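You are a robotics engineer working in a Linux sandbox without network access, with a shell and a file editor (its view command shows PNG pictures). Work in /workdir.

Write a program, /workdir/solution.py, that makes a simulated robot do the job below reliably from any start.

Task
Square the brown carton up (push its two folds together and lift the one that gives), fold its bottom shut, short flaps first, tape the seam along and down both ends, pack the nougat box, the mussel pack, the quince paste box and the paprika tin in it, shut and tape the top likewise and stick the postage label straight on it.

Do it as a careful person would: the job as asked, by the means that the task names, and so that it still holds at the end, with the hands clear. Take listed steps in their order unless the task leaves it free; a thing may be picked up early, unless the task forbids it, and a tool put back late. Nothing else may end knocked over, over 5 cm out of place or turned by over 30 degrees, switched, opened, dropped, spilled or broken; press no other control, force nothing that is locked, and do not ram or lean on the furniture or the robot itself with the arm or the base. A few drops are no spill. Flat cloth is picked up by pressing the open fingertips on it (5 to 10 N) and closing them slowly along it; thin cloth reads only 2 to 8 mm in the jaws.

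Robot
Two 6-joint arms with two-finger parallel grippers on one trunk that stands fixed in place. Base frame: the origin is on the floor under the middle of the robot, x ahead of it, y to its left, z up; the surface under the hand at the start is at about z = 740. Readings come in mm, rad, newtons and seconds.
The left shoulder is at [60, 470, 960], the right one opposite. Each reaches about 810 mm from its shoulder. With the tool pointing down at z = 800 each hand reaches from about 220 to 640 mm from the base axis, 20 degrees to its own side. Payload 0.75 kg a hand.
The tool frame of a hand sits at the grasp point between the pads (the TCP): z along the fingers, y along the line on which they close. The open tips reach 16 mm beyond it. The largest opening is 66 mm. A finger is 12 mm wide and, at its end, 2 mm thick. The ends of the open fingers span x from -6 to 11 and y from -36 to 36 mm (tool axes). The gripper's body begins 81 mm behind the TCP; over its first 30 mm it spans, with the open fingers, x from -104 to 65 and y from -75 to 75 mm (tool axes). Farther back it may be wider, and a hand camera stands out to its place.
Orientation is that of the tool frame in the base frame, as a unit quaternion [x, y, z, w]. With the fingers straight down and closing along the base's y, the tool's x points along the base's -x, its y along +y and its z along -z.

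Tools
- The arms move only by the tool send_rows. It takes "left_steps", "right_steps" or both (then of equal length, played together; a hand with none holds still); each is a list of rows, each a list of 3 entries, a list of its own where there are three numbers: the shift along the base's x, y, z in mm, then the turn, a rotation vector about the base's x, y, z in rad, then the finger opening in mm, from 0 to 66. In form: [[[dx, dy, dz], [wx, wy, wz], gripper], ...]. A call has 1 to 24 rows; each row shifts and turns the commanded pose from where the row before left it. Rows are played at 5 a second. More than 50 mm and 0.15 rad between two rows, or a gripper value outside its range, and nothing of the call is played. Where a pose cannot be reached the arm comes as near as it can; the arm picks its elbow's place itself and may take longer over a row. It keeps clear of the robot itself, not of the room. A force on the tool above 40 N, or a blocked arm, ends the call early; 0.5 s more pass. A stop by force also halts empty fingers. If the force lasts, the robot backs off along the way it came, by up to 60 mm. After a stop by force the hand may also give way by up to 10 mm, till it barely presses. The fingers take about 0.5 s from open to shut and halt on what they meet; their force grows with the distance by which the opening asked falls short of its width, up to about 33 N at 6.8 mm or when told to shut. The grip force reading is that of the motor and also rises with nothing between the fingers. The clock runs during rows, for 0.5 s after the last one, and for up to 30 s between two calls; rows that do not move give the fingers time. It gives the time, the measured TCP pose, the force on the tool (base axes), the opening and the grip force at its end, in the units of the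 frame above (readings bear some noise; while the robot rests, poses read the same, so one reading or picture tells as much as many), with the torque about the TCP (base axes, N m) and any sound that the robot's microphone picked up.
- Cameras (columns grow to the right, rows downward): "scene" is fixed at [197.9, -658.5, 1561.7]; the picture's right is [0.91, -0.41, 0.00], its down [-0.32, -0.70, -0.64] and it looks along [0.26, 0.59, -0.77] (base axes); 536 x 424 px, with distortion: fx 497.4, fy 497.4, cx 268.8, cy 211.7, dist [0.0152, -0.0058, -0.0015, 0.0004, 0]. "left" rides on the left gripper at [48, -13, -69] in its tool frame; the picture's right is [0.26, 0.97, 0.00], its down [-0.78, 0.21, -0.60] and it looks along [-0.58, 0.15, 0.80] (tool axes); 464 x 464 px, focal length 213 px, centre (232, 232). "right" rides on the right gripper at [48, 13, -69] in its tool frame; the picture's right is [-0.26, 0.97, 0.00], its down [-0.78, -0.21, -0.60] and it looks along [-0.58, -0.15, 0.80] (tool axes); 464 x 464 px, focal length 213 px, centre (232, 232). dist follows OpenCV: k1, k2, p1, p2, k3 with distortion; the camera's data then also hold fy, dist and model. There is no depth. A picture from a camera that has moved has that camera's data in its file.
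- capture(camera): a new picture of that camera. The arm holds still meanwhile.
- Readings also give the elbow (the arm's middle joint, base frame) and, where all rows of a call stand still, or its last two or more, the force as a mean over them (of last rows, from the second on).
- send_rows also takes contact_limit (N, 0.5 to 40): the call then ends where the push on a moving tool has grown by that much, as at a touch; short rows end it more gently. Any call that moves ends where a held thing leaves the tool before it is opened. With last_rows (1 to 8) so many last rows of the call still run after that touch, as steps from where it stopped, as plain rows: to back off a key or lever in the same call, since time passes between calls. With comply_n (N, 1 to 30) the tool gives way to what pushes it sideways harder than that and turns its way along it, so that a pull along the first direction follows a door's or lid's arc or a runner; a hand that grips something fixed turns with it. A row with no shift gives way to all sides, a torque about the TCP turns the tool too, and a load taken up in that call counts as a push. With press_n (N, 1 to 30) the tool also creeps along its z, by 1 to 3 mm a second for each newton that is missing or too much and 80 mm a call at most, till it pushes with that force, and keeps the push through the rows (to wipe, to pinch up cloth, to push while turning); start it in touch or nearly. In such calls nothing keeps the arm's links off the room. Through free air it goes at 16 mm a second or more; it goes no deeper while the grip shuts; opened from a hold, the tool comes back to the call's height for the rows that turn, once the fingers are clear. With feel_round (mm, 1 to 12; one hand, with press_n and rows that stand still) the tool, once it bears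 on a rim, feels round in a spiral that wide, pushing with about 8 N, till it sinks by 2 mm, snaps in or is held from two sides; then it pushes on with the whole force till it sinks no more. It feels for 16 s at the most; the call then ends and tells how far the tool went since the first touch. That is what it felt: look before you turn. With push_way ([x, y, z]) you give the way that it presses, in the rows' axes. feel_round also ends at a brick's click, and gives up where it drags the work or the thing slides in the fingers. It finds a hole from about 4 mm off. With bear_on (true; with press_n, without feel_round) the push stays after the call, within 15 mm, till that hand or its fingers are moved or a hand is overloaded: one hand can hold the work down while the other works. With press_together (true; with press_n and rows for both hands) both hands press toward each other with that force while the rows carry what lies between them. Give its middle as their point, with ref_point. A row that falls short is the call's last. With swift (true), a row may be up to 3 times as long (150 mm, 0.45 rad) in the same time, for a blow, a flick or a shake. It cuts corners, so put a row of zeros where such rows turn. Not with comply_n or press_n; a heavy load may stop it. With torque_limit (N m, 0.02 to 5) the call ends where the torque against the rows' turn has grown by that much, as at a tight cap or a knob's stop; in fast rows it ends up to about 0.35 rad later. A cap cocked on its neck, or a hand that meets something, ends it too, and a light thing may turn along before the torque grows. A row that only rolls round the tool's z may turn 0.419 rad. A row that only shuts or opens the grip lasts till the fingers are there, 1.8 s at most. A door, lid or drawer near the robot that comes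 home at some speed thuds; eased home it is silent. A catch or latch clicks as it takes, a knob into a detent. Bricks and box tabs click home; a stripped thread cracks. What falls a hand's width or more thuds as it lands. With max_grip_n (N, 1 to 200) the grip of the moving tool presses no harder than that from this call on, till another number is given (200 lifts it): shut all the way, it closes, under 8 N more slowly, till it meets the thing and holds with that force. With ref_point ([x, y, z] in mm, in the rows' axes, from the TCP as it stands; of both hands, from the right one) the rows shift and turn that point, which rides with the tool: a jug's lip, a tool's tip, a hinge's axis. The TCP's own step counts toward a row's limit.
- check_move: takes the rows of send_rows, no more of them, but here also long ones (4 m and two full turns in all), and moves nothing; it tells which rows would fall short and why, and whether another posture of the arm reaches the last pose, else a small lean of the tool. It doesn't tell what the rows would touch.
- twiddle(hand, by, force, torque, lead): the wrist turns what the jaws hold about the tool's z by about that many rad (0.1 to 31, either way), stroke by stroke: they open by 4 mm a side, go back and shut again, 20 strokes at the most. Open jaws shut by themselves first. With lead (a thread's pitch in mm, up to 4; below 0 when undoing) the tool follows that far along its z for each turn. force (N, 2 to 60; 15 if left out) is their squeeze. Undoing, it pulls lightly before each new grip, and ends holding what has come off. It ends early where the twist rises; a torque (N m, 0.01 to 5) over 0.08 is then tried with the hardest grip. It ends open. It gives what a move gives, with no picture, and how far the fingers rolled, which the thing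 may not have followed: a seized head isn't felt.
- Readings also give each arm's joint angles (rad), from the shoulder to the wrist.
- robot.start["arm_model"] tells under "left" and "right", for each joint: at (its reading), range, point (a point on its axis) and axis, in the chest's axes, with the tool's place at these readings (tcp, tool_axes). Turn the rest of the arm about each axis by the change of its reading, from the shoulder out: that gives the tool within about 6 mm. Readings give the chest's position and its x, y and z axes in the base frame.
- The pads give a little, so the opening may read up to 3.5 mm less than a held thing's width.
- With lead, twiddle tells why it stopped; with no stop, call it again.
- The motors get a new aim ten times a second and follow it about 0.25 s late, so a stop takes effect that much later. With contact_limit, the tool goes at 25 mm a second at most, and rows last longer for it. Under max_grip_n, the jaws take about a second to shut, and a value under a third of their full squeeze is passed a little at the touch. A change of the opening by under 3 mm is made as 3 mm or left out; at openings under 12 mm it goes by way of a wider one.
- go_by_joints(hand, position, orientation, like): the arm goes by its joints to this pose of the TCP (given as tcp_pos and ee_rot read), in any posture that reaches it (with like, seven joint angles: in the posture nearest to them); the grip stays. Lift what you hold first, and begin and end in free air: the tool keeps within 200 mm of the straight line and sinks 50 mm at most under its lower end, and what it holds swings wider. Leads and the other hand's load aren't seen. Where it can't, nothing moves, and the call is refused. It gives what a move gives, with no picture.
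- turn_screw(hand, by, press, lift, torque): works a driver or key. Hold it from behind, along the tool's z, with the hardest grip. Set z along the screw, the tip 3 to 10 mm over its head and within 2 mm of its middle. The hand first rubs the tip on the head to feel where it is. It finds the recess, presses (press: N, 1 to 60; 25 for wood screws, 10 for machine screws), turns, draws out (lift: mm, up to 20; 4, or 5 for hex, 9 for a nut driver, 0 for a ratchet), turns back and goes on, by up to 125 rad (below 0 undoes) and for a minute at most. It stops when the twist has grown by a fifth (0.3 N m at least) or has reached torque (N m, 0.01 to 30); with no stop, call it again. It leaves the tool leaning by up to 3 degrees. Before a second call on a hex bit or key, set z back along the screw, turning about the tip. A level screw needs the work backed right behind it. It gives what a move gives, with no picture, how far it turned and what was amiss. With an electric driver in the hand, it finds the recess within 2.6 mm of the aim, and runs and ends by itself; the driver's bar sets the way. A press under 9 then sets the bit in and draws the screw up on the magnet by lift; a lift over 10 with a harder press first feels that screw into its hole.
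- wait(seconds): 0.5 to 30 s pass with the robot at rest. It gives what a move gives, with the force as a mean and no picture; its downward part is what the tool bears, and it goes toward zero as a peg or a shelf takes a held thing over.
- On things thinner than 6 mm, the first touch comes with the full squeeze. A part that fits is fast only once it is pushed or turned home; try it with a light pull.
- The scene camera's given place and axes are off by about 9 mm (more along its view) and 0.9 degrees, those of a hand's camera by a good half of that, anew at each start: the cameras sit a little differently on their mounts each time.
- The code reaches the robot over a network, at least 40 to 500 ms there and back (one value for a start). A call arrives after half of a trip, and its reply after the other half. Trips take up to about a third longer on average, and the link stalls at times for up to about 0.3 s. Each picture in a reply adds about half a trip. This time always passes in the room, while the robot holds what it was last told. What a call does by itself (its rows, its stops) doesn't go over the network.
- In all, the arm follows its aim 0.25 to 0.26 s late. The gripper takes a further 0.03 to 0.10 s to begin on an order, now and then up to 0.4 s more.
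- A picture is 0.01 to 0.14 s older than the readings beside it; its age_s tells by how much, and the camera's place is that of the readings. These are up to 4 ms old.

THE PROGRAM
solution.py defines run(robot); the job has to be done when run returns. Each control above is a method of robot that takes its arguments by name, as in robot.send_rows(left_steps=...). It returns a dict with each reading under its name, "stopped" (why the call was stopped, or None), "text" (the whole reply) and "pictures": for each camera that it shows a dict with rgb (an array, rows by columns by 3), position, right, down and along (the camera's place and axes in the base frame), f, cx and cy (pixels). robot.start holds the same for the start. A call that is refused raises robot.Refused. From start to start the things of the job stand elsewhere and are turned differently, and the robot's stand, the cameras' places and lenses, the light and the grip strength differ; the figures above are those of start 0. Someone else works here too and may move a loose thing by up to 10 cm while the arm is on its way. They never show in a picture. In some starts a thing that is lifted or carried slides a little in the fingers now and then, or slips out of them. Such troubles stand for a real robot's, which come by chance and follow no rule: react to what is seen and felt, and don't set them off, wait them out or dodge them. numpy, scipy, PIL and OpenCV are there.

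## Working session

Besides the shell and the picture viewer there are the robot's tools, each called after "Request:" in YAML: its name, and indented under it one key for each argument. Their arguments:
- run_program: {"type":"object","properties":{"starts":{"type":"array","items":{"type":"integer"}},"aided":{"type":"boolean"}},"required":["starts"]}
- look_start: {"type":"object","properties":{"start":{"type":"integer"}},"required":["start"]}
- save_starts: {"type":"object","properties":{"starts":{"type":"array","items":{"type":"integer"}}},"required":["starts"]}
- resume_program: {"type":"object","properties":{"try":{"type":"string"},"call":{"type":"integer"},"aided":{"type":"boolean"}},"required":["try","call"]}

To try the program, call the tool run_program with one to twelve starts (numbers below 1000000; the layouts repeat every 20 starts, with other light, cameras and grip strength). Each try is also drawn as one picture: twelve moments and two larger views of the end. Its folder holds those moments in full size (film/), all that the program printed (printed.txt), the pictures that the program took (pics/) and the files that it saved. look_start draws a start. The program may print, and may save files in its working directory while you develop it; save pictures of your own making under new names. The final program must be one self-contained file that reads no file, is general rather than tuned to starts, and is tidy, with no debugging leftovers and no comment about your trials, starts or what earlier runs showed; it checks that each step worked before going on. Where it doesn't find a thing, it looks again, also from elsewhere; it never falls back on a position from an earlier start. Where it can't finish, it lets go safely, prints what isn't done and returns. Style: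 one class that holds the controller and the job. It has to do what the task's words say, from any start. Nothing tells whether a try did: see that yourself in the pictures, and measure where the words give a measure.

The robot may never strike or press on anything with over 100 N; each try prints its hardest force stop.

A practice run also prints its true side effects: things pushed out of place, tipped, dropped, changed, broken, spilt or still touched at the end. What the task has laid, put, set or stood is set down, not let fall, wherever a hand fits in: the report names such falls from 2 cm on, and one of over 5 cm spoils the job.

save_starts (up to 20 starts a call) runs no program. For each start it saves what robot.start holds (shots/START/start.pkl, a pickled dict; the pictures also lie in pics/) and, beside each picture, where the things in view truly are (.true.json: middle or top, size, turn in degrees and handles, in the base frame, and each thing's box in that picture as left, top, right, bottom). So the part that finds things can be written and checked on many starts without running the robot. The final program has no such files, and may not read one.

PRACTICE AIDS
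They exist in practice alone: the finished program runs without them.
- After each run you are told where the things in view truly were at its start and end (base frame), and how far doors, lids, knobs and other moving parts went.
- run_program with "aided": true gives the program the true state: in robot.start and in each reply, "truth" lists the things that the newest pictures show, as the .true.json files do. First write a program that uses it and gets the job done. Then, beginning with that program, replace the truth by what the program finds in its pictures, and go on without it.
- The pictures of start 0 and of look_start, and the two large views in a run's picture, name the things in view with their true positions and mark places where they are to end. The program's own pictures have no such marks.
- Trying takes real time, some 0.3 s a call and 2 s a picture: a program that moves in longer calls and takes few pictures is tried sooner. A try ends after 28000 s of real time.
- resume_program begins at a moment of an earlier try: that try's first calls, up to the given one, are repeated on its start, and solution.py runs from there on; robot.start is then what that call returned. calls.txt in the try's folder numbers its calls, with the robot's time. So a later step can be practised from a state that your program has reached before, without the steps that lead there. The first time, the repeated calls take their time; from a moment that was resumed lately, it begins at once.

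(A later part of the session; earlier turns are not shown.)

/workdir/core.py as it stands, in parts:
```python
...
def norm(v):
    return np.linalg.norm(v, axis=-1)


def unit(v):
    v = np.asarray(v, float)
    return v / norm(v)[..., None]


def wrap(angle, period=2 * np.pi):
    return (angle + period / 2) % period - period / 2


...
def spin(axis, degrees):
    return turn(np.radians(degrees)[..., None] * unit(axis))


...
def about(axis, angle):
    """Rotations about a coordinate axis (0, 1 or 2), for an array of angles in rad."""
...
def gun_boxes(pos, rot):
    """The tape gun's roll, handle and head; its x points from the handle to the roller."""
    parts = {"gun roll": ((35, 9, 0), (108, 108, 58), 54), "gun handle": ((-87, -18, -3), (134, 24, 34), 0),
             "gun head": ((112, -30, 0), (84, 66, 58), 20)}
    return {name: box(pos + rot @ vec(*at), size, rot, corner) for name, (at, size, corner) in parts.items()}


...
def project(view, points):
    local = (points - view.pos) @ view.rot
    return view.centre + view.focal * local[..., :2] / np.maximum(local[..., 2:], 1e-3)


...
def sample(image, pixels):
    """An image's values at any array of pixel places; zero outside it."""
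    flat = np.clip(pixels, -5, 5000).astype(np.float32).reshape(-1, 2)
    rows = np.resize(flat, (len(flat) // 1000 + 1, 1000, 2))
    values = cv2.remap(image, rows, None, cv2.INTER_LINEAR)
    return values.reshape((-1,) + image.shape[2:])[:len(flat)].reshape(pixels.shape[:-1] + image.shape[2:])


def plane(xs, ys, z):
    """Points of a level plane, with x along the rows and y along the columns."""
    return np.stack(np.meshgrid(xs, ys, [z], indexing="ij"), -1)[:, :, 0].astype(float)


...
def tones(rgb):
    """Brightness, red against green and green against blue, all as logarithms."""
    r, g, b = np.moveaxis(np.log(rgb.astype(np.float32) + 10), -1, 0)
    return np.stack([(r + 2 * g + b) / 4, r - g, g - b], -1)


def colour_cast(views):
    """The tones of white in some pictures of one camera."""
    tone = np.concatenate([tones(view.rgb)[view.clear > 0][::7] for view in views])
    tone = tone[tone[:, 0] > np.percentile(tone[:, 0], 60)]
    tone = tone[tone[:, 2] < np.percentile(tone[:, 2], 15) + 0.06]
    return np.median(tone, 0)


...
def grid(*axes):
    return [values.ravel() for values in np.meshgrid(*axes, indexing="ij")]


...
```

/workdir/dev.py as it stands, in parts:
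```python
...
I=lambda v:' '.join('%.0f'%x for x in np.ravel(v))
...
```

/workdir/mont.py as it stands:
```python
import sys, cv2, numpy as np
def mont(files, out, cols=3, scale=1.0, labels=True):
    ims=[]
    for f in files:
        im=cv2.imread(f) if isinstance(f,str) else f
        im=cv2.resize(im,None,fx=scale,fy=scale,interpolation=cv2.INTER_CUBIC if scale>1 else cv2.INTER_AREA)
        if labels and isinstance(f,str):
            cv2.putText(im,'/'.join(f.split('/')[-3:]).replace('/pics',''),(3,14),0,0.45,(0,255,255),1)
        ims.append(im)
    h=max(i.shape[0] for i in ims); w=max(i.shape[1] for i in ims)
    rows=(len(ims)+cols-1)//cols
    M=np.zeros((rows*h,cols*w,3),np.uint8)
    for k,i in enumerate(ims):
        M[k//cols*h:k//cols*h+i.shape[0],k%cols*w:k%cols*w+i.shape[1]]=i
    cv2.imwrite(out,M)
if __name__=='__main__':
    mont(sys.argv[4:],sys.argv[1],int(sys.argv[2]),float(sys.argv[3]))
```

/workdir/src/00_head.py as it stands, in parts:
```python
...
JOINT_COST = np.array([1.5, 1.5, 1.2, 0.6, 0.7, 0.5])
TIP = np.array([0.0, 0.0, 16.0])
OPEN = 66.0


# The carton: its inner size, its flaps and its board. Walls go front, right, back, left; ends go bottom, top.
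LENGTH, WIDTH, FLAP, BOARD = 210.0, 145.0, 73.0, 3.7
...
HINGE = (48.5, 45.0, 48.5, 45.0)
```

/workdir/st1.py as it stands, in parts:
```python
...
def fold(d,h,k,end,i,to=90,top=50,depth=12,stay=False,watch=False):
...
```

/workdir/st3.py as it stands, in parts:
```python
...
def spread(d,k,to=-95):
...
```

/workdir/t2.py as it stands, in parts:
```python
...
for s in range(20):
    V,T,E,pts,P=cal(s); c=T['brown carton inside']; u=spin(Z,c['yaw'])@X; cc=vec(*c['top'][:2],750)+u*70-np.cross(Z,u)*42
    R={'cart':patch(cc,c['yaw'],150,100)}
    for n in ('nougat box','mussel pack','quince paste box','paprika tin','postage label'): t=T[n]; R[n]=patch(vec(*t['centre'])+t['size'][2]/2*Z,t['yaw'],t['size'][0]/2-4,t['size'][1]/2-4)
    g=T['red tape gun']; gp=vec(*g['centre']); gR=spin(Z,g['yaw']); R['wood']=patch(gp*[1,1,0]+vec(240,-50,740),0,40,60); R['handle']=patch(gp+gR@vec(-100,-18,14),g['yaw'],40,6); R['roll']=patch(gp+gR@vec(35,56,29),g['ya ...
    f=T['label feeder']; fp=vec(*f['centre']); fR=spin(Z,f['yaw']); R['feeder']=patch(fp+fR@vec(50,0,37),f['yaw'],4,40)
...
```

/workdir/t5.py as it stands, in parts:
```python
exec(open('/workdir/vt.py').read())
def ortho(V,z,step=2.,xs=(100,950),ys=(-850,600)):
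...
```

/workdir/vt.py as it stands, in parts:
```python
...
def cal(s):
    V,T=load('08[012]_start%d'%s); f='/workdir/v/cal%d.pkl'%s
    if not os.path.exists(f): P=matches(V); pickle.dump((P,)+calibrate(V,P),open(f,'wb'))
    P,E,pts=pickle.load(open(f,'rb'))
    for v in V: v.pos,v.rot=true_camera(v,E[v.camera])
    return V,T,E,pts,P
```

View /workdir/v/a.png

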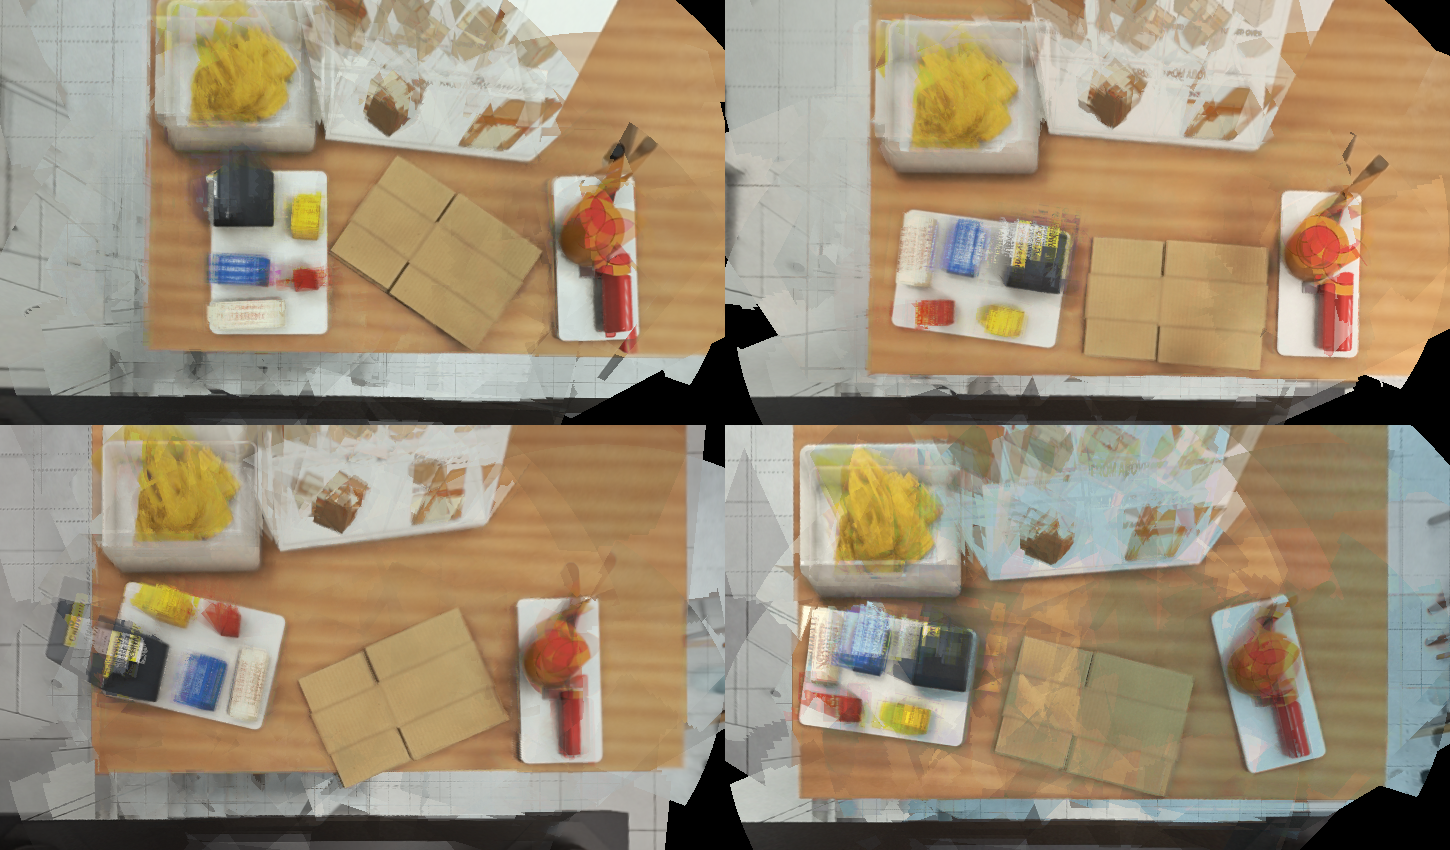

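View /workdir/v/b.png

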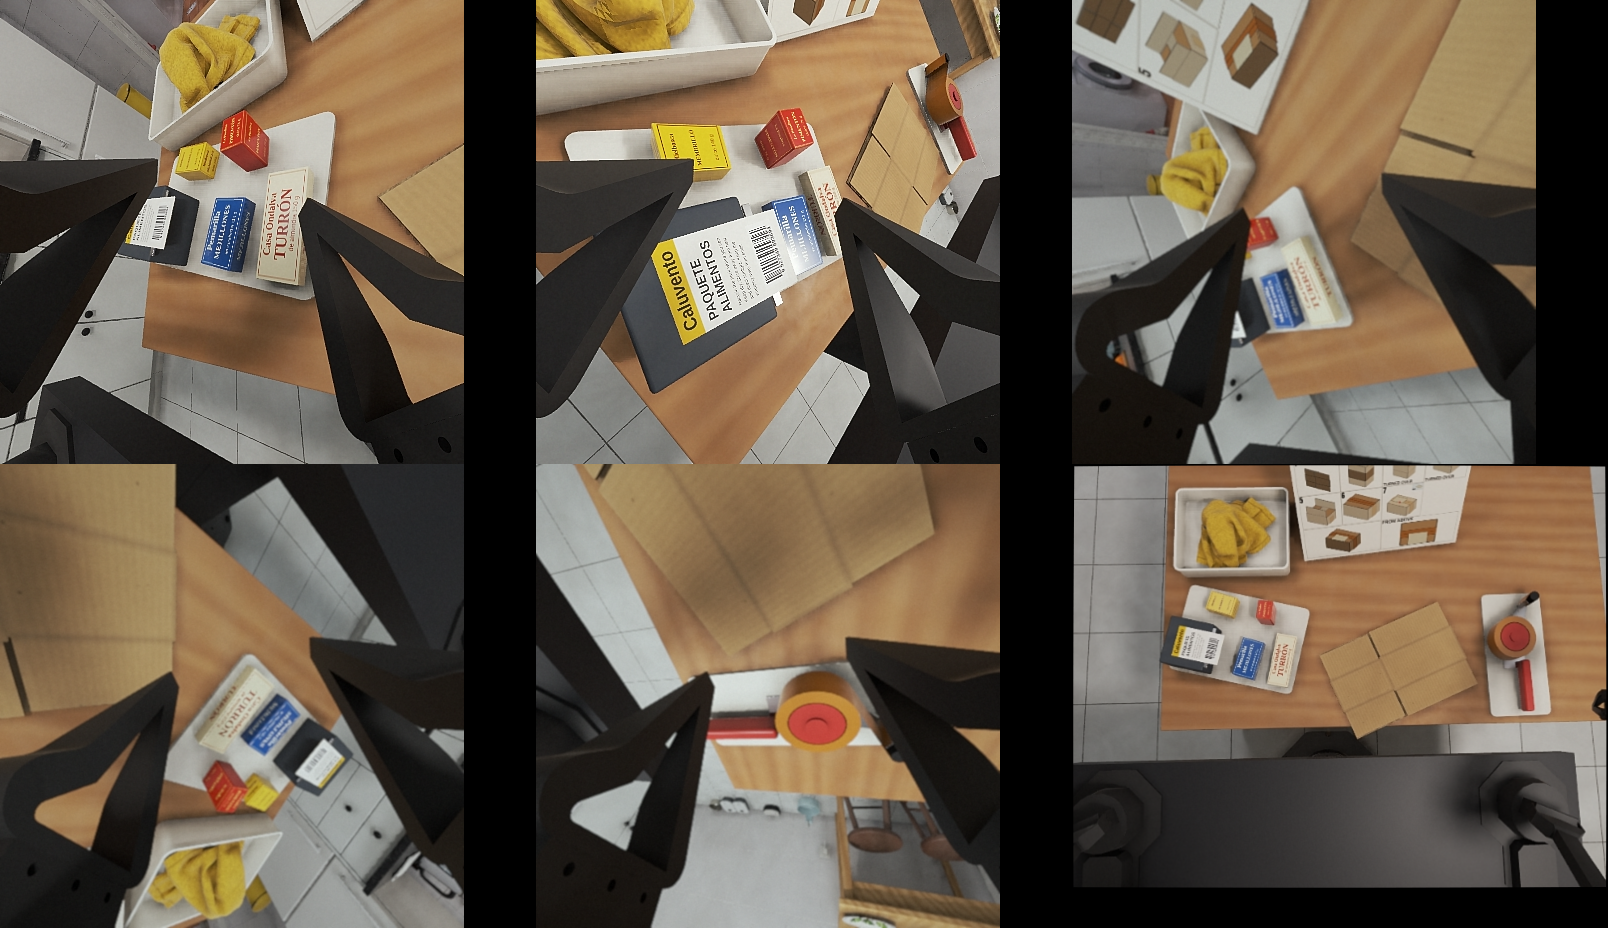

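```bash
cd /workdir; cat > src/14_match.py <<'E'

def edge_fields(view):
    """Three ever sharper maps of how surely an edge runs through each pixel, by its doubled angle."""
    smooth = cv2.GaussianBlur(view.tone, (0, 0), 0.6)
    across, down = (cv2.Sobel(smooth, cv2.CV_32F, 1 - k, k) / 8 for k in range(2))
    xx, yy, xy = ((a * b).sum(-1) for a, b in ((across, across), (down, down), (across, down)))
    field = np.stack([xx - yy, 2 * xy], -1) * (view.clear / (xx + yy + 0.03 ** 2))[..., None]
    return [np.dstack([cv2.GaussianBlur(field, (0, 0), blur), view.clear]) for blur in (3.0, 1.5, 0.7)]


def strokes(starts, ends, step=9.0):
    """Points along straight edges, each with the edge's direction: rows of six numbers."""
    rows = []
    for start, end in zip(np.array(starts, float), np.array(ends, float)):
        count = max(int(norm(end - start) / step), 1)
        part = (np.arange(count)[:, None] + 0.5) / count
        rows.append(np.hstack([start + part * (end - start), np.tile(unit(end - start), (count, 1))]))
    return np.vstack(rows)


def box_edges(b, step=9.0):
    """The edges of a box; those of a thin one are the rim of its middle plane."""
    half = np.where(b.half < 2.5, 0, b.half)
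    corners = np.unique(np.array(list(itertools.product((-1, 1), repeat=3))) * half, axis=0)
    pairs = np.array([(p, q) for p, q in itertools.combinations(corners, 2) if (p != q).sum() == 1])
    return strokes(*(pairs @ b.rot.T + b.centre).swapaxes(0, 1), step)


def ring(centre, radius):
    corners = vec(*centre) + radius * spin(Z, np.arange(0, 361, 12.0)) @ X
    return strokes(corners[:-1], corners[1:], radius)


def spots(colour, xs, ys, z):
    """Places on a level face, each with the tones that it should show and their spread."""
    points = plane(xs, ys, z).reshape(-1, 3)
    return np.hstack([points, np.tile(np.ravel(COLOURS[colour]), (len(points), 1))])


def hidden(points, eye, boxes):
    """Which points lie behind one of the boxes as seen from eye."""
    way = unit(eye - points)
    result = np.zeros(points.shape[:-1], bool)
    for b in boxes:
        start, slope = (points + 6 * way - b.centre) @ b.rot, way @ b.rot + 1e-9
        first, last = np.sort([(side * (b.half + 0.3) - start) / slope for side in (-1, 1)], 0)
        result |= np.maximum(first.max(-1), 0) < last.min(-1)
    return result


def edge_votes(view, points, ways, level):
    """How well edges show at points of the world (-1 to 1), and whether the view can tell."""
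    pixels = project(view, points)
    way = project(view, points + ways) - pixels
    x, y = way[..., 0], way[..., 1]
    field = sample(view.edges[level], pixels)
    return (field[..., 0] * (y * y - x * x) - field[..., 1] * 2 * x * y) / (x * x + y * y + 1e-3), field[..., 2]


def colour_votes(view, points, colours):
    """How well points of the world show their colours (0 to 1), and whether the view can tell."""
    pixels = project(view, points)
    off = (sample(view.tone, pixels) - colours[..., :3]) / colours[..., 3:]
    known = sample(view.clear, pixels) * ((view.pos - points)[..., 2] > 0.35 * norm(view.pos - points))
    return known * np.exp(-0.5 * (off * off).sum(-1)), known


def placed(points, places, shift=True):
    """Points of a thing at each of its places, which are rows of x, y, z and yaw."""
    turned = points @ np.swapaxes(about(2, np.radians(places[..., 3])), -1, -2)
    return turned + places[..., None, :3] * shift


def agreement(shape, places, views, level, near=None):
    """How well a shape's edges and colours show at each of its places.

    What each view can see of the shape is worked out for the place near; without it, only what
    shows from above is used.
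    """
    sums = np.zeros((4, len(places)))
    for view in views:
        eye = 1e5 * Z if near is None else (view.pos - near[:3]) @ spin(Z, near[3])
        edges, marks = (rows[~hidden(rows[:, :3], eye, shape.boxes)] for rows in (shape.edges, shape.spots))
        if near is None:
            edges = edges[::len(edges) // 40 + 1]
        votes = edge_votes(view, placed(edges[:, :3], places), placed(edges[:, 3:], places, False), level)
        sums += np.array([vote.sum(-1) for vote in votes + colour_votes(view, placed(marks[:, :3], places), marks[:, 3:])])
    return sums[0] / (sums[1] + 0.2 * len(shape.edges)), sums[2] / (sums[3] + 0.3 * len(shape.spots) + 1e-6)


def best_views(shape, place, views, count=8):
    """The views that show a thing best."""
    points = placed(shape.edges[:, :3], place)
    worth = [sample(v.clear, project(v, points)).mean() * v.focal[0] / max(norm(v.pos - place[:3]), 250) for v in views]
    return [views[i] for i in np.argsort(worth)[::-1][:count] if worth[i] > 0]


def refine(shape, place, views, height=False, first=0):
    """Moves a shape from a rough place to where it fits best; gives the place and how well it fits."""
    views = best_views(shape, place, views)
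    degree = np.degrees(1 / norm(shape.edges[:, :2]).mean())
    moves = np.column_stack(grid(*[[0, -1, 1]] * 2, [0, -1, 1] if height else [0], [0, -degree, degree]))
    for level, step in ((0, 5.0), (1, 2.0), (2, 1.0), (2, 0.4))[first:]:
        for _ in range(8):
            edge, colour = agreement(shape, place + step * moves, views, level, place)
            best = np.argmax(edge + 0.3 * colour * (level == 0))
            place = place + step * moves[best]
            if not best:
                break
    return Record(place=place, edge=edge[best], colour=colour[best], score=edge[best] + 0.6 * colour[best])


def search(shape, views, low, high, z, yaws, tries=4):
    """The best fit of a shape whose origin lies within a level rectangle."""
    step = np.clip(norm(shape.edges[:, :2]).mean() / 8, 7, 12)
    places = np.column_stack(grid(np.arange(low[0], high[0], step), np.arange(low[1], high[1], step), [z], yaws))
    marks = shape.spots[::len(shape.spots) // 8 + 1]
    if len(places) > 3000:
        votes = np.sum([colour_votes(v, placed(marks[:, :3], places), marks[:, 3:]) for v in views], 0)
        places = places[np.argsort((votes[0] / (votes[1] + 0.5)).sum(-1))[-3000:]]
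    edge, colour = agreement(shape, places, views, 0)
    score, fits = edge + 0.3 * colour, []
    for _ in range(tries):
        place = places[np.argmax(score)]
        fits.append(refine(shape, place, views))
        score[(norm(places[:, :2] - place[:2]) < 2.5 * step) & (np.abs(places[:, 3] - place[3]) < 25)] = -1
    return max(fits, key=lambda fit: fit.score)
E
cat > src/16_shapes.py <<'E'

def solid(size, colour, step=9.0):
    """The shape of a box that stands on its origin."""
    b = box((0, 0, size[2] / 2), size)
    xs, ys = (np.linspace(6 - half, half - 6, count) for half, count in zip(b.half, (5, 3)))
    return Record(boxes=[b], edges=box_edges(b, step), spots=spots(colour, xs, ys, size[2]))


def gun_shape():
    """The tape gun on its side, with its origin at the height of its middle."""
    boxes = gun_boxes(np.zeros(3), np.eye(3))
    rim = [ring((35, 9, 27), 54), ring((35, 9, 27), 38)]
    marks = [spots("red", [-140, -110, -80, -50], [-18], 14), spots("red", [15, 55], [-11, 29], 29),
             spots("orange", [-11, 81], [9], 29), spots("orange", [35], [-37, 55], 29)]
    return Record(boxes=[box((35, 9, 0), (76, 76, 52)), boxes["gun handle"]], spots=np.vstack(marks),
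                  edges=np.vstack(rim + [box_edges(boxes["gun handle"])]))


def label_shape():
    """The label; its x points from the free end to the yellow band."""
    band = strokes([(40, -38, 0)], [(40, 38, 0)])
    marks = [spots("white", [-50, -15, 15], [-34, 34], 0), spots("yellow", [48], [-33, 0, 33], 0),
             spots("slate", [0, 65], [-48, 48], 0)]
    return Record(boxes=[], edges=np.vstack([box_edges(box((0, 0, 0), LABEL + (0,)), 6), band]), spots=np.vstack(marks))


def flat_shape():
    """The flat carton; its x points from the fold at the short upper wall to the other fold."""
    long, wide, top = (LENGTH + WIDTH) / 2, HINGE[0] + FLAP, 2 * BOARD
    slots = strokes([(WIDTH - long, s * HINGE[0], top) for s in (-1, 1)], [(WIDTH - long, s * wide, top) for s in (-1, 1)], 4)
    return Record(boxes=[], edges=np.vstack([box_edges(box((0, 0, BOARD), (2 * long, 2 * wide, 0)), 12), slots]),
                  spots=spots("card", np.linspace(-160, 160, 5), [-105, 0, 105], top))
E
python3 - <<'E'
s=open('/workdir/src/00_head.py').read().rstrip('\n')
s=s.replace("TIP = np.array([0.0, 0.0, 16.0])\nOPEN = 66.0\n\n","TIP = np.array([0.0, 0.0, 16.0])\nOPEN = 66.0\n")
s+='''

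# The other things: sizes, and the tones (with their spread) that they show against white.
GOODS = {"nougat box": ((135, 52, 22), "cream"), "mussel pack": ((100, 56, 28), "blue"),
         "quince paste box": ((70, 50, 36), "yellow"), "paprika tin": ((48, 38, 66), "red")}
LABEL = (114, 76)
COLOURS = {"wood": ((-0.32, 0.29, 0.33), (0.4, 0.07, 0.08)), "card": ((-0.26, 0.18, 0.32), (0.4, 0.05, 0.07)),
           "white": ((0.1, 0, 0), (0.3, 0.04, 0.05)), "cream": ((0.1, 0.04, 0.09), (0.3, 0.04, 0.045)),
           "blue": ((-0.5, -0.27, -0.36), (0.6, 0.16, 0.17)), "yellow": ((-0.1, 0.11, 1.1), (0.5, 0.12, 0.45)),
           "red": ((-0.7, 0.9, 0.2), (0.6, 0.3, 0.3)), "orange": ((-0.5, 0.37, 0.72), (0.5, 0.12, 0.25)),
           "slate": ((-0.85, -0.05, -0.09), (0.4, 0.07, 0.09))}
'''
open('/workdir/src/00_head.py','w').write(s)
E
cat >> vt.py <<'E'
def ready(s):
    V,T,E,pts,P=cal(s)
    for cam in ('left','right','scene'):
        W=colour_cast([v for v in V if v.camera==cam]).astype('f')
        for v in V:
            if v.camera==cam: v.tone=tones(v.rgb)-W; v.edges=edge_fields(v)
    return V,T,E,pts
E
cat > t6.py <<'E'
exec(open('/workdir/vt.py').read())
for s in map(int,sys.argv[1:]):
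    V,T,E,pts=ready(s); out=[]; t0=time.time()
    def rep(n,sh,f,c,yaw,per):
        g=refine(sh,f.place,V,True,1); e=g.place-vec(*c,yaw); e[3]=wrap(e[3],per); out.append('%s %4.1f %4.1f %4.1f %4.1f (%.2f %.2f)'%(n[:3],*e,g.edge,g.colour))
    for n,(size,col) in GOODS.items():
        sh=solid(size,col); t=T[n]; rep(n,sh,search(sh,V,(180,-200),(700,480),748,np.arange(0,180,15)),vec(*t['centre'])-size[2]/2*Z,t['yaw']+90*(n[0]=='q'),180)
    sh=label_shape(); t=T['postage label']; rep('lab',sh,search(sh,V,(180,-200),(700,480),823,np.arange(0,360,12)),t['centre'],t['yaw']+90,180)
    sh=gun_shape(); t=T['red tape gun']; rep('gun',sh,search(sh,V,(250,-800),(650,-300),777,np.arange(0,360,10)),t['centre'],t['yaw'],360)
    sh=flat_shape(); t=T['brown carton']; rep('fla',sh,search(sh,V,(250,-500),(650,100),740,np.arange(0,360,6)),vec(*t['centre'][:2],740)+72.5*spin(Z,t['yaw'])@X,t['yaw'],360)
    print(s,' | '.join(out),'%.0fs'%(time.time()-t0),flush=True)
E
python3 t6.py 0 5 9
```

```text
0 nou -4.6 -3.4 -3.0 -0.8 (0.65 0.60) | mus -4.8 -4.6 -2.2 -1.0 (0.77 0.57) | qui -6.0 -5.4 -4.0 -1.1 (0.82 0.63) | pap -6.4 -4.6 -3.6 -1.0 (0.70 0.36) | lab -4.4 -6.0 -3.0 -0.8 (0.84 0.81) | gun -12.3 -4.5 -4.0 -0.7 (0.71 0.74) | fla -11.1 -4.3  4.6  0.2 (0.58 0.77) 20s
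5 nou -2.0 -1.0  0.4  0.1 (0.68 0.53) | mus -3.0 -1.0  0.0 -0.2 (0.58 0.49) | qui -4.0  0.6  0.6  0.2 (0.77 0.61) | pap -3.0  0.0  0.0  1.2 (0.72 0.49) | lab -4.4 -0.6  1.0 -0.2 (0.87 0.85) | gun -8.1  0.3 -0.4 -0.8 (0.69 0.76) | fla -6.3 -2.7  3.4 -0.3 (0.62 0.77) 18s
9 nou  3.8  1.8 -2.0  0.1 (0.58 0.64) | mus  3.4  1.0 -2.0  0.3 (0.75 0.36) | qui  3.0  2.6 -3.4 -0.8 (0.69 0.67) | pap  3.6  2.6 -2.2  0.4 (0.69 0.35) | lab  2.4  2.4 -1.8 -0.2 (0.81 0.84) | gun  8.1  2.1 -2.6  0.9 (0.73 0.72) | fla  5.9 -2.1  5.0  0.6 (0.62 0.81) 19s
```

```bash
cd /workdir; sed -i 's/box((0, 0, BOARD), (2 \* long/box((0, 0, top), (2 * long/' src/16_shapes.py; cat > t7.py <<'E'
exec(open('/workdir/vt.py').read())
def board(sx,sy): return Record(boxes=[],edges=box_edges(box((0,0,8),(sx,sy,0)),14),spots=spots('white',[-sx/2+8,0,sx/2-8],[-sy/2+8,sy/2-8],8))
def leaf(w,l,a):
    R=spin(Y,-a); b=box(R@vec(l/2,0,0),(l,w,0),R); m=spots('white',[12,l/2],[-w/2+10,0,w/2-10],0); m[:,:3]=m[:,:3]@R.T
    return Record(boxes=[],edges=box_edges(b,14),spots=m)
def basin(sx,sy,h): return Record(boxes=[],edges=box_edges(box((0,0,h),(sx,sy,0)),12),spots=np.vstack([spots('white',[-sx/2+6,sx/2-6],[-sy/2+30,0,sy/2-30],h),spots('yellow',[0],[-30,30],70)]))
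for s in map(int,sys.argv[1:]):
    V,T,E,pts=ready(s); print(s,[(n,t.get('size')) for n,t in T.items() if 'board' in n])
    for n,f,p,lo,hi,yaws in (('pb',board,[235,330],(250,-100),(650,400),np.arange(0,180,8)),('gb',board,[330,150],(250,-800),(650,-300),np.arange(-30,30,6)),('leaf',leaf,[420,328,54],(500,-500),(800,200),np.arange(-30,30,5)),('basin',basin,[220,310,125],(600,-100),(950,500),np.arange(-30,30,5))):
        r=search(f(*p),V,lo,hi,740,yaws); p=vec(*p)
        for st in (12,6,3,1.5):
            for i in range(len(p)):
                for sg in (1,-1):
                    while True:
                        q=p.copy(); q[i]+=sg*st*(.3 if (n,i)==('leaf',2) else 1); r2=refine(f(*q),r.place,V,False,1)
                        if r2.edge>r.edge+.002: p,r=q,r2
                        else: break
        print('  ',n,p,r.place,'%.2f %.2f'%(r.edge,r.colour),flush=True)
E
(python3 t7.py 0 5 14 > v/o1.txt &  python3 t7.py 9 2 17 > v/o2.txt; wait); cat v/o1.txt v/o2.txt
```

```text
0 [('parcel board', [235.0, 330.0, 8.0]), ('tape gun board', [160.0, 330.0, 8.0])]
   pb [235. 339.] [326.8   64.   740.    89.48] 0.37 0.48
   gb [330. 162.] [ 435.6  -591.6   740.      1.92] 0.56 0.51
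   leaf [421.5  302.5   59.85] [ 656.   -259.8   740.     -6.48] 0.76 0.73
   basin [220. 307. 125.] [653.   442.   740.    -1.44] 0.12 0.46
5 [('parcel board', [235.0, 330.0, 8.0]), ('tape gun board', [160.0, 330.0, 8.0])]
   pb [236.5 306. ] [411.8  217.4  740.   172.28] 0.34 0.75
   gb [330. 162.] [ 402.6  -588.    740.     -1.72] 0.61 0.65
   leaf [441.  382.   61.2] [ 674.4 -247.8  740.    -5. ] 0.63 0.64
   basin [179.5 286.  125. ] [639.4   91.4  740.    -0.91] 0.30 0.38
14 [('parcel board', [235.0, 330.0, 8.0]), ('tape gun board', [160.0, 330.0, 8.0])]
   pb [274. 330.] [466.   272.4  740.   172.01] 0.54 0.30
   gb [331.5 162. ] [ 432.4  -484.6   740.     13.38] 0.68 0.65
   leaf [426.   382.    61.65] [ 661.8  -140.8   740.      5.06] 0.70 0.74
   basin [220. 298. 119.] [767.4 -74.6 740.   -1.3] 0.15 0.49
9 [('parcel board', [235.0, 330.0, 8.0]), ('tape gun board', [160.0, 330.0, 8.0])]
   pb [233.5 330. ] [489.8  214.4  740.   167.14] 0.51 0.52
   gb [330. 162.] [ 440.   -519.    740.      1.47] 0.66 0.64
   leaf [423.  364.   60.3] [ 731.4  -166.8   740.      7.23] 0.81 0.72
   basin [202. 328. 125.] [ 795.8  -114.    740.      8.27] 0.14 0.48
2 [('parcel board', [235.0, 330.0, 8.0]), ('tape gun board', [160.0, 330.0, 8.0])]
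   pb [238. 333.] [390.8  213.4  740.   170.71] 0.64 0.60
   gb [330. 162.] [ 419.   -524.    740.     -4.62] 0.68 0.63
   leaf [424.5 322.   62.1] [ 675.6  -213.4   740.      8.95] 0.65 0.85
   basin [217. 274. 119.] [644.   209.8  740.    -1.14] 0.30 0.38
17 [('parcel board', [235.0, 330.0, 8.0]), ('tape gun board', [160.0, 330.0, 8.0])]
   pb [236.5 357. ] [347.2  146.4  740.    89.46] 0.38 0.49
   gb [330. 162.] [ 456.4 -523.4  740.    -6. ] 0.54 0.50
   leaf [420.  344.5  59.4] [ 691.4  -193.    740.      7.13] 0.81 0.82
   basin [196. 304. 125.] [782.   -20.   740.   -24.39] 0.12 0.44
```

```bash
cd /workdir; cat > t5.py <<'E'
exec(open('/workdir/vt.py').read())
def ortho(V,z,step=1.5,xs=(500,1000),ys=(-20,560)):
    G=plane(np.arange(xs[1],xs[0],-step),np.arange(ys[1],ys[0],-step),z); A=[]
    for v in V:
        uv=project(v,G); a=sample(v.edges[2],uv); a=norm(a[...,:2]); a[(sample(v.clear,uv)<.99)]=np.nan; A.append(a)
    im=cv2.cvtColor((np.nan_to_num(np.nanmean(A,0))*300).clip(0,255).astype('u1'),cv2.COLOR_GRAY2BGR); cv2.putText(im,str(z),(5,15),0,.5,(0,255,255))
    for x in range(500,1000,100):
        for y in range(0,560,100): cv2.circle(im,(int((ys[1]-y)/step),int((xs[1]-x)/step)),2,(0,0,255),-1)
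    return im
import warnings; warnings.simplefilter('ignore')
V,T,E,pts=ready(5); mont([ortho(V,z) for z in (740,810,825,840,855,870,885)]+[V[9].rgb[:333,:387,::-1].copy()],'v/a.png',4,1)
E
python3 t5.py
```

```text
(no output)
```

View /workdir/v/a.png

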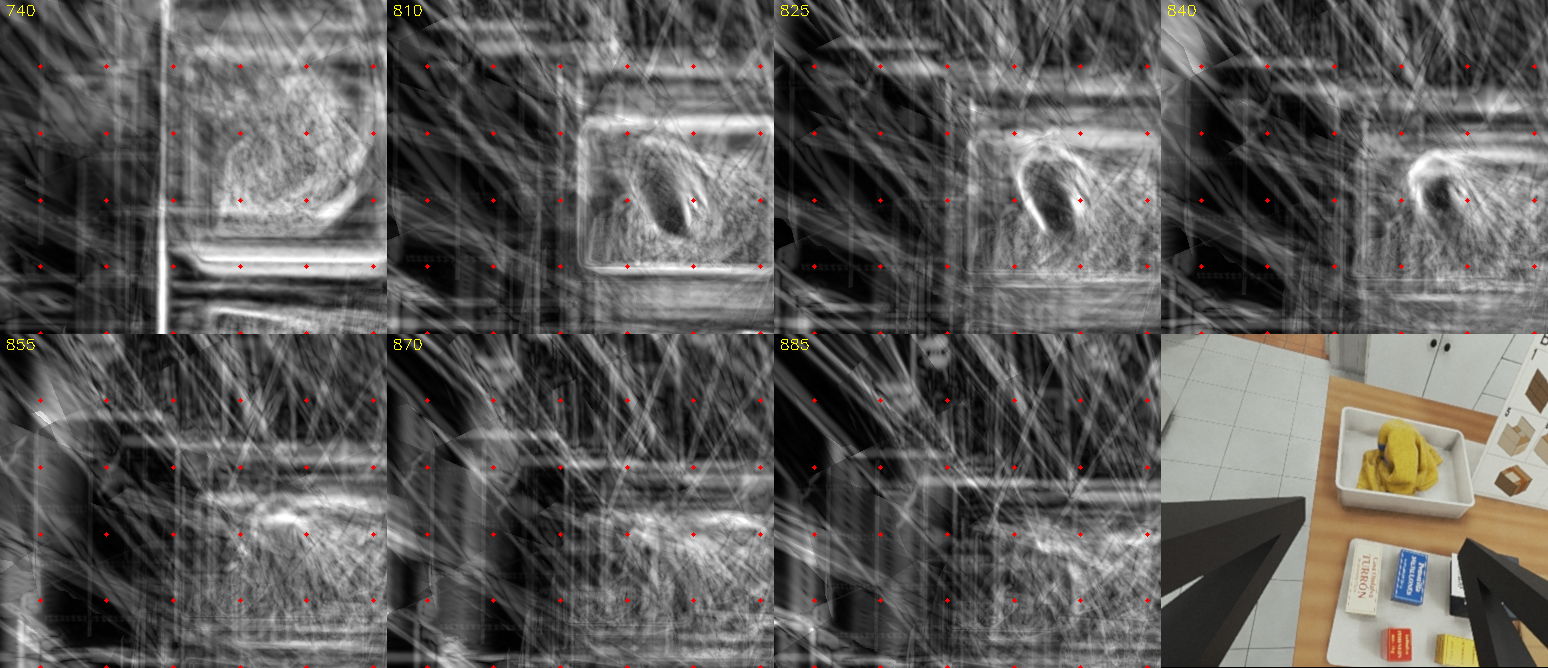

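```bash
cd /workdir; cat >> src/16_shapes.py <<'E'


def tray_shape(size, inside=None):
    """A white board or basin on the wooden table, by its upper rim."""
    edges = box_edges(box((0, 0, size[2]), (size[0], size[1], 0)), 14)
    rim = edges[::3]
    outward = np.abs(rim[:, [4, 3, 5]]) * np.sign(rim[:, :3])
    marks = [np.hstack([rim[:, :3] + outward * by, np.tile(np.ravel(COLOURS[colour]), (len(rim), 1))])
             for colour, by in ((("white", -6), ("wood", 12)) if inside is None else (("white", -5),))]
    if inside:
        marks.append(spots(inside, [-30, 0, 30], [-40, 0, 40], size[2] - 10))
    return Record(boxes=[], edges=edges, spots=np.vstack(marks))


def leaflet_box(place):
    """The leaflet that leans back from its lower edge at place."""
    rot = spin(Z, place[3]) @ spin(Y, -60.5)
    return box(place[:3] + rot @ vec(152, 0, -10), (304, 423, 20), rot)


def leaflet_shape():
    b = leaflet_box(np.zeros(4))
    marks = spots("white", [12, 150], [-200, -100, 0, 100, 200], 0)
    marks[:, :3] = marks[:, :3] @ b.rot.T
    return Record(boxes=[], edges=box_edges(box(b.rot[:, 0] * 152, (304, 423, 0), b.rot), 14), spots=marks)
E
cat > t7.py <<'E'
exec(open('/workdir/vt.py').read())
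for s in map(int,sys.argv[1:]):
    V,T,E,pts=ready(s); out=[]; t0=time.time()
    for n,sh,lo,hi,yaws in (('parcel board',tray_shape((235,330,8)),(250,-100),(650,400),np.arange(0,180,8)),('tape gun board',tray_shape((330,160,8)),(250,-800),(650,-300),np.arange(-30,30,6)),('leaf',leaflet_shape(),(500,-500),(800,200),np.arange(-30,30,5)),('basin',tray_shape((220,300,70),'yellow'),(600,-100),(950,500),np.arange(-30,30,6))):
        r=search(sh,V,lo,hi,740,yaws); p=r.place.copy()
        if n in T: p[:2]-=T[n]['centre'][:2]; p[3]=wrap(p[3]-T[n]['yaw']-90*(n[0]=='t'),180)
        out.append('%s %s (%.2f %.2f)'%(n[:4],I(p[[0,1,3]]),r.edge,r.colour))
    print(s,' | '.join(out),'%.0fs'%(time.time()-t0),flush=True)
E
export OMP_NUM_THREADS=1 OPENBLAS_NUM_THREADS=1; (python3 t7.py 0 1 2 3 4 5 6 7 8 9 > v/o1.txt &  python3 t7.py 10 11 12 13 14 15 16 17 18 19 > v/o2.txt; wait); cat v/o1.txt v/o2.txt
```

```text
0 parc -5 -6 -1 (0.51 0.51) | tape -15 -4 -1 (0.55 0.52) | leaf 657 -260 -7 (0.71 0.69) | basi 750 116 -1 (0.52 0.46) 4s
1 parc 4 -3 -1 (0.49 0.50) | tape -2 -4 -0 (0.65 0.59) | leaf 697 -215 -6 (0.60 0.65) | basi 767 168 -1 (0.60 0.48) 4s
2 parc -1 -2 -1 (0.60 0.53) | tape -7 -4 -0 (0.65 0.60) | leaf 675 -215 8 (0.61 0.79) | basi 711 218 -1 (0.57 0.49) 4s
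3 parc 5 -0 0 (0.57 0.53) | tape 2 -1 0 (0.63 0.63) | leaf 755 -241 9 (0.75 0.65) | basi 815 171 -0 (0.57 0.37) 4s
4 parc -3 5 -0 (0.49 0.53) | tape 2 3 0 (0.64 0.63) | leaf 619 -147 -6 (0.74 0.71) | basi 702 227 1 (0.49 0.48) 4s
5 parc -3 1 -0 (0.53 0.53) | tape -9 -1 -1 (0.61 0.56) | leaf 673 -257 -5 (0.71 0.77) | basi 707 116 0 (0.56 0.54) 4s
6 parc 4 4 0 (0.51 0.50) | tape 7 3 0 (0.68 0.56) | leaf 680 -175 0 (0.69 0.80) | basi 763 230 1 (0.53 0.47) 4s
7 parc -2 -1 -0 (0.56 0.50) | tape -7 -1 -0 (0.69 0.59) | leaf 644 -211 -7 (0.82 0.72) | basi 754 169 0 (0.49 0.41) 4s
8 parc -2 3 0 (0.54 0.58) | tape 0 2 0 (0.63 0.59) | leaf 682 -184 -3 (0.79 0.74) | basi 758 226 0 (0.63 0.49) 4s
9 parc 2 1 0 (0.50 0.45) | tape 6 2 1 (0.65 0.59) | leaf 731 -166 7 (0.79 0.75) | basi 756 224 0 (0.46 0.44) 4s
10 parc -0 4 1 (0.61 0.52) | tape 6 4 2 (0.56 0.52) | leaf 608 -326 12 (0.75 0.76) | basi 656 77 -0 (0.44 0.49) 4s
11 parc 7 -2 0 (0.61 0.48) | tape 4 -2 -1 (0.65 0.60) | leaf 758 -192 1 (0.80 0.70) | basi 815 209 -1 (0.50 0.38) 4s
12 parc -47 47 90 (0.30 0.31) | tape -2 0 0 (0.67 0.54) | leaf 728 -284 -5 (0.76 0.59) | basi 804 126 -0 (0.56 0.42) 4s
13 parc -2 2 1 (0.54 0.49) | tape -0 2 0 (0.59 0.56) | leaf 675 -219 -2 (0.79 0.67) | basi 706 175 -0 (0.58 0.43) 4s
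14 parc -2 -1 -0 (0.48 0.46) | tape -1 -0 1 (0.67 0.64) | leaf 662 -141 4 (0.65 0.69) | basi 709 278 0 (0.56 0.48) 4s
15 parc 1 -2 -0 (0.55 0.49) | tape -0 -2 0 (0.66 0.60) | leaf 773 -146 -2 (0.66 0.55) | basi 816 272 -0 (0.65 0.38) 4s
16 parc 2 1 1 (0.54 0.47) | tape 8 3 1 (0.57 0.56) | leaf 734 -268 -1 (0.82 0.67) | basi 759 123 1 (0.54 0.48) 4s
17 parc 2 -2 0 (0.53 0.49) | tape 1 -1 0 (0.54 0.47) | leaf 693 -193 8 (0.77 0.79) | basi 758 220 -0 (0.51 0.45) 4s
18 parc -10 2 0 (0.52 0.49) | tape -2 4 1 (0.63 0.58) | leaf 684 -288 6 (0.58 0.66) | basi 749 131 0 (0.59 0.47) 4s
19 parc -5 -1 -1 (0.63 0.54) | tape -6 -0 -0 (0.57 0.49) | leaf 651 -345 3 (0.76 0.80) | basi 703 71 -0 (0.55 0.51) 4s
```

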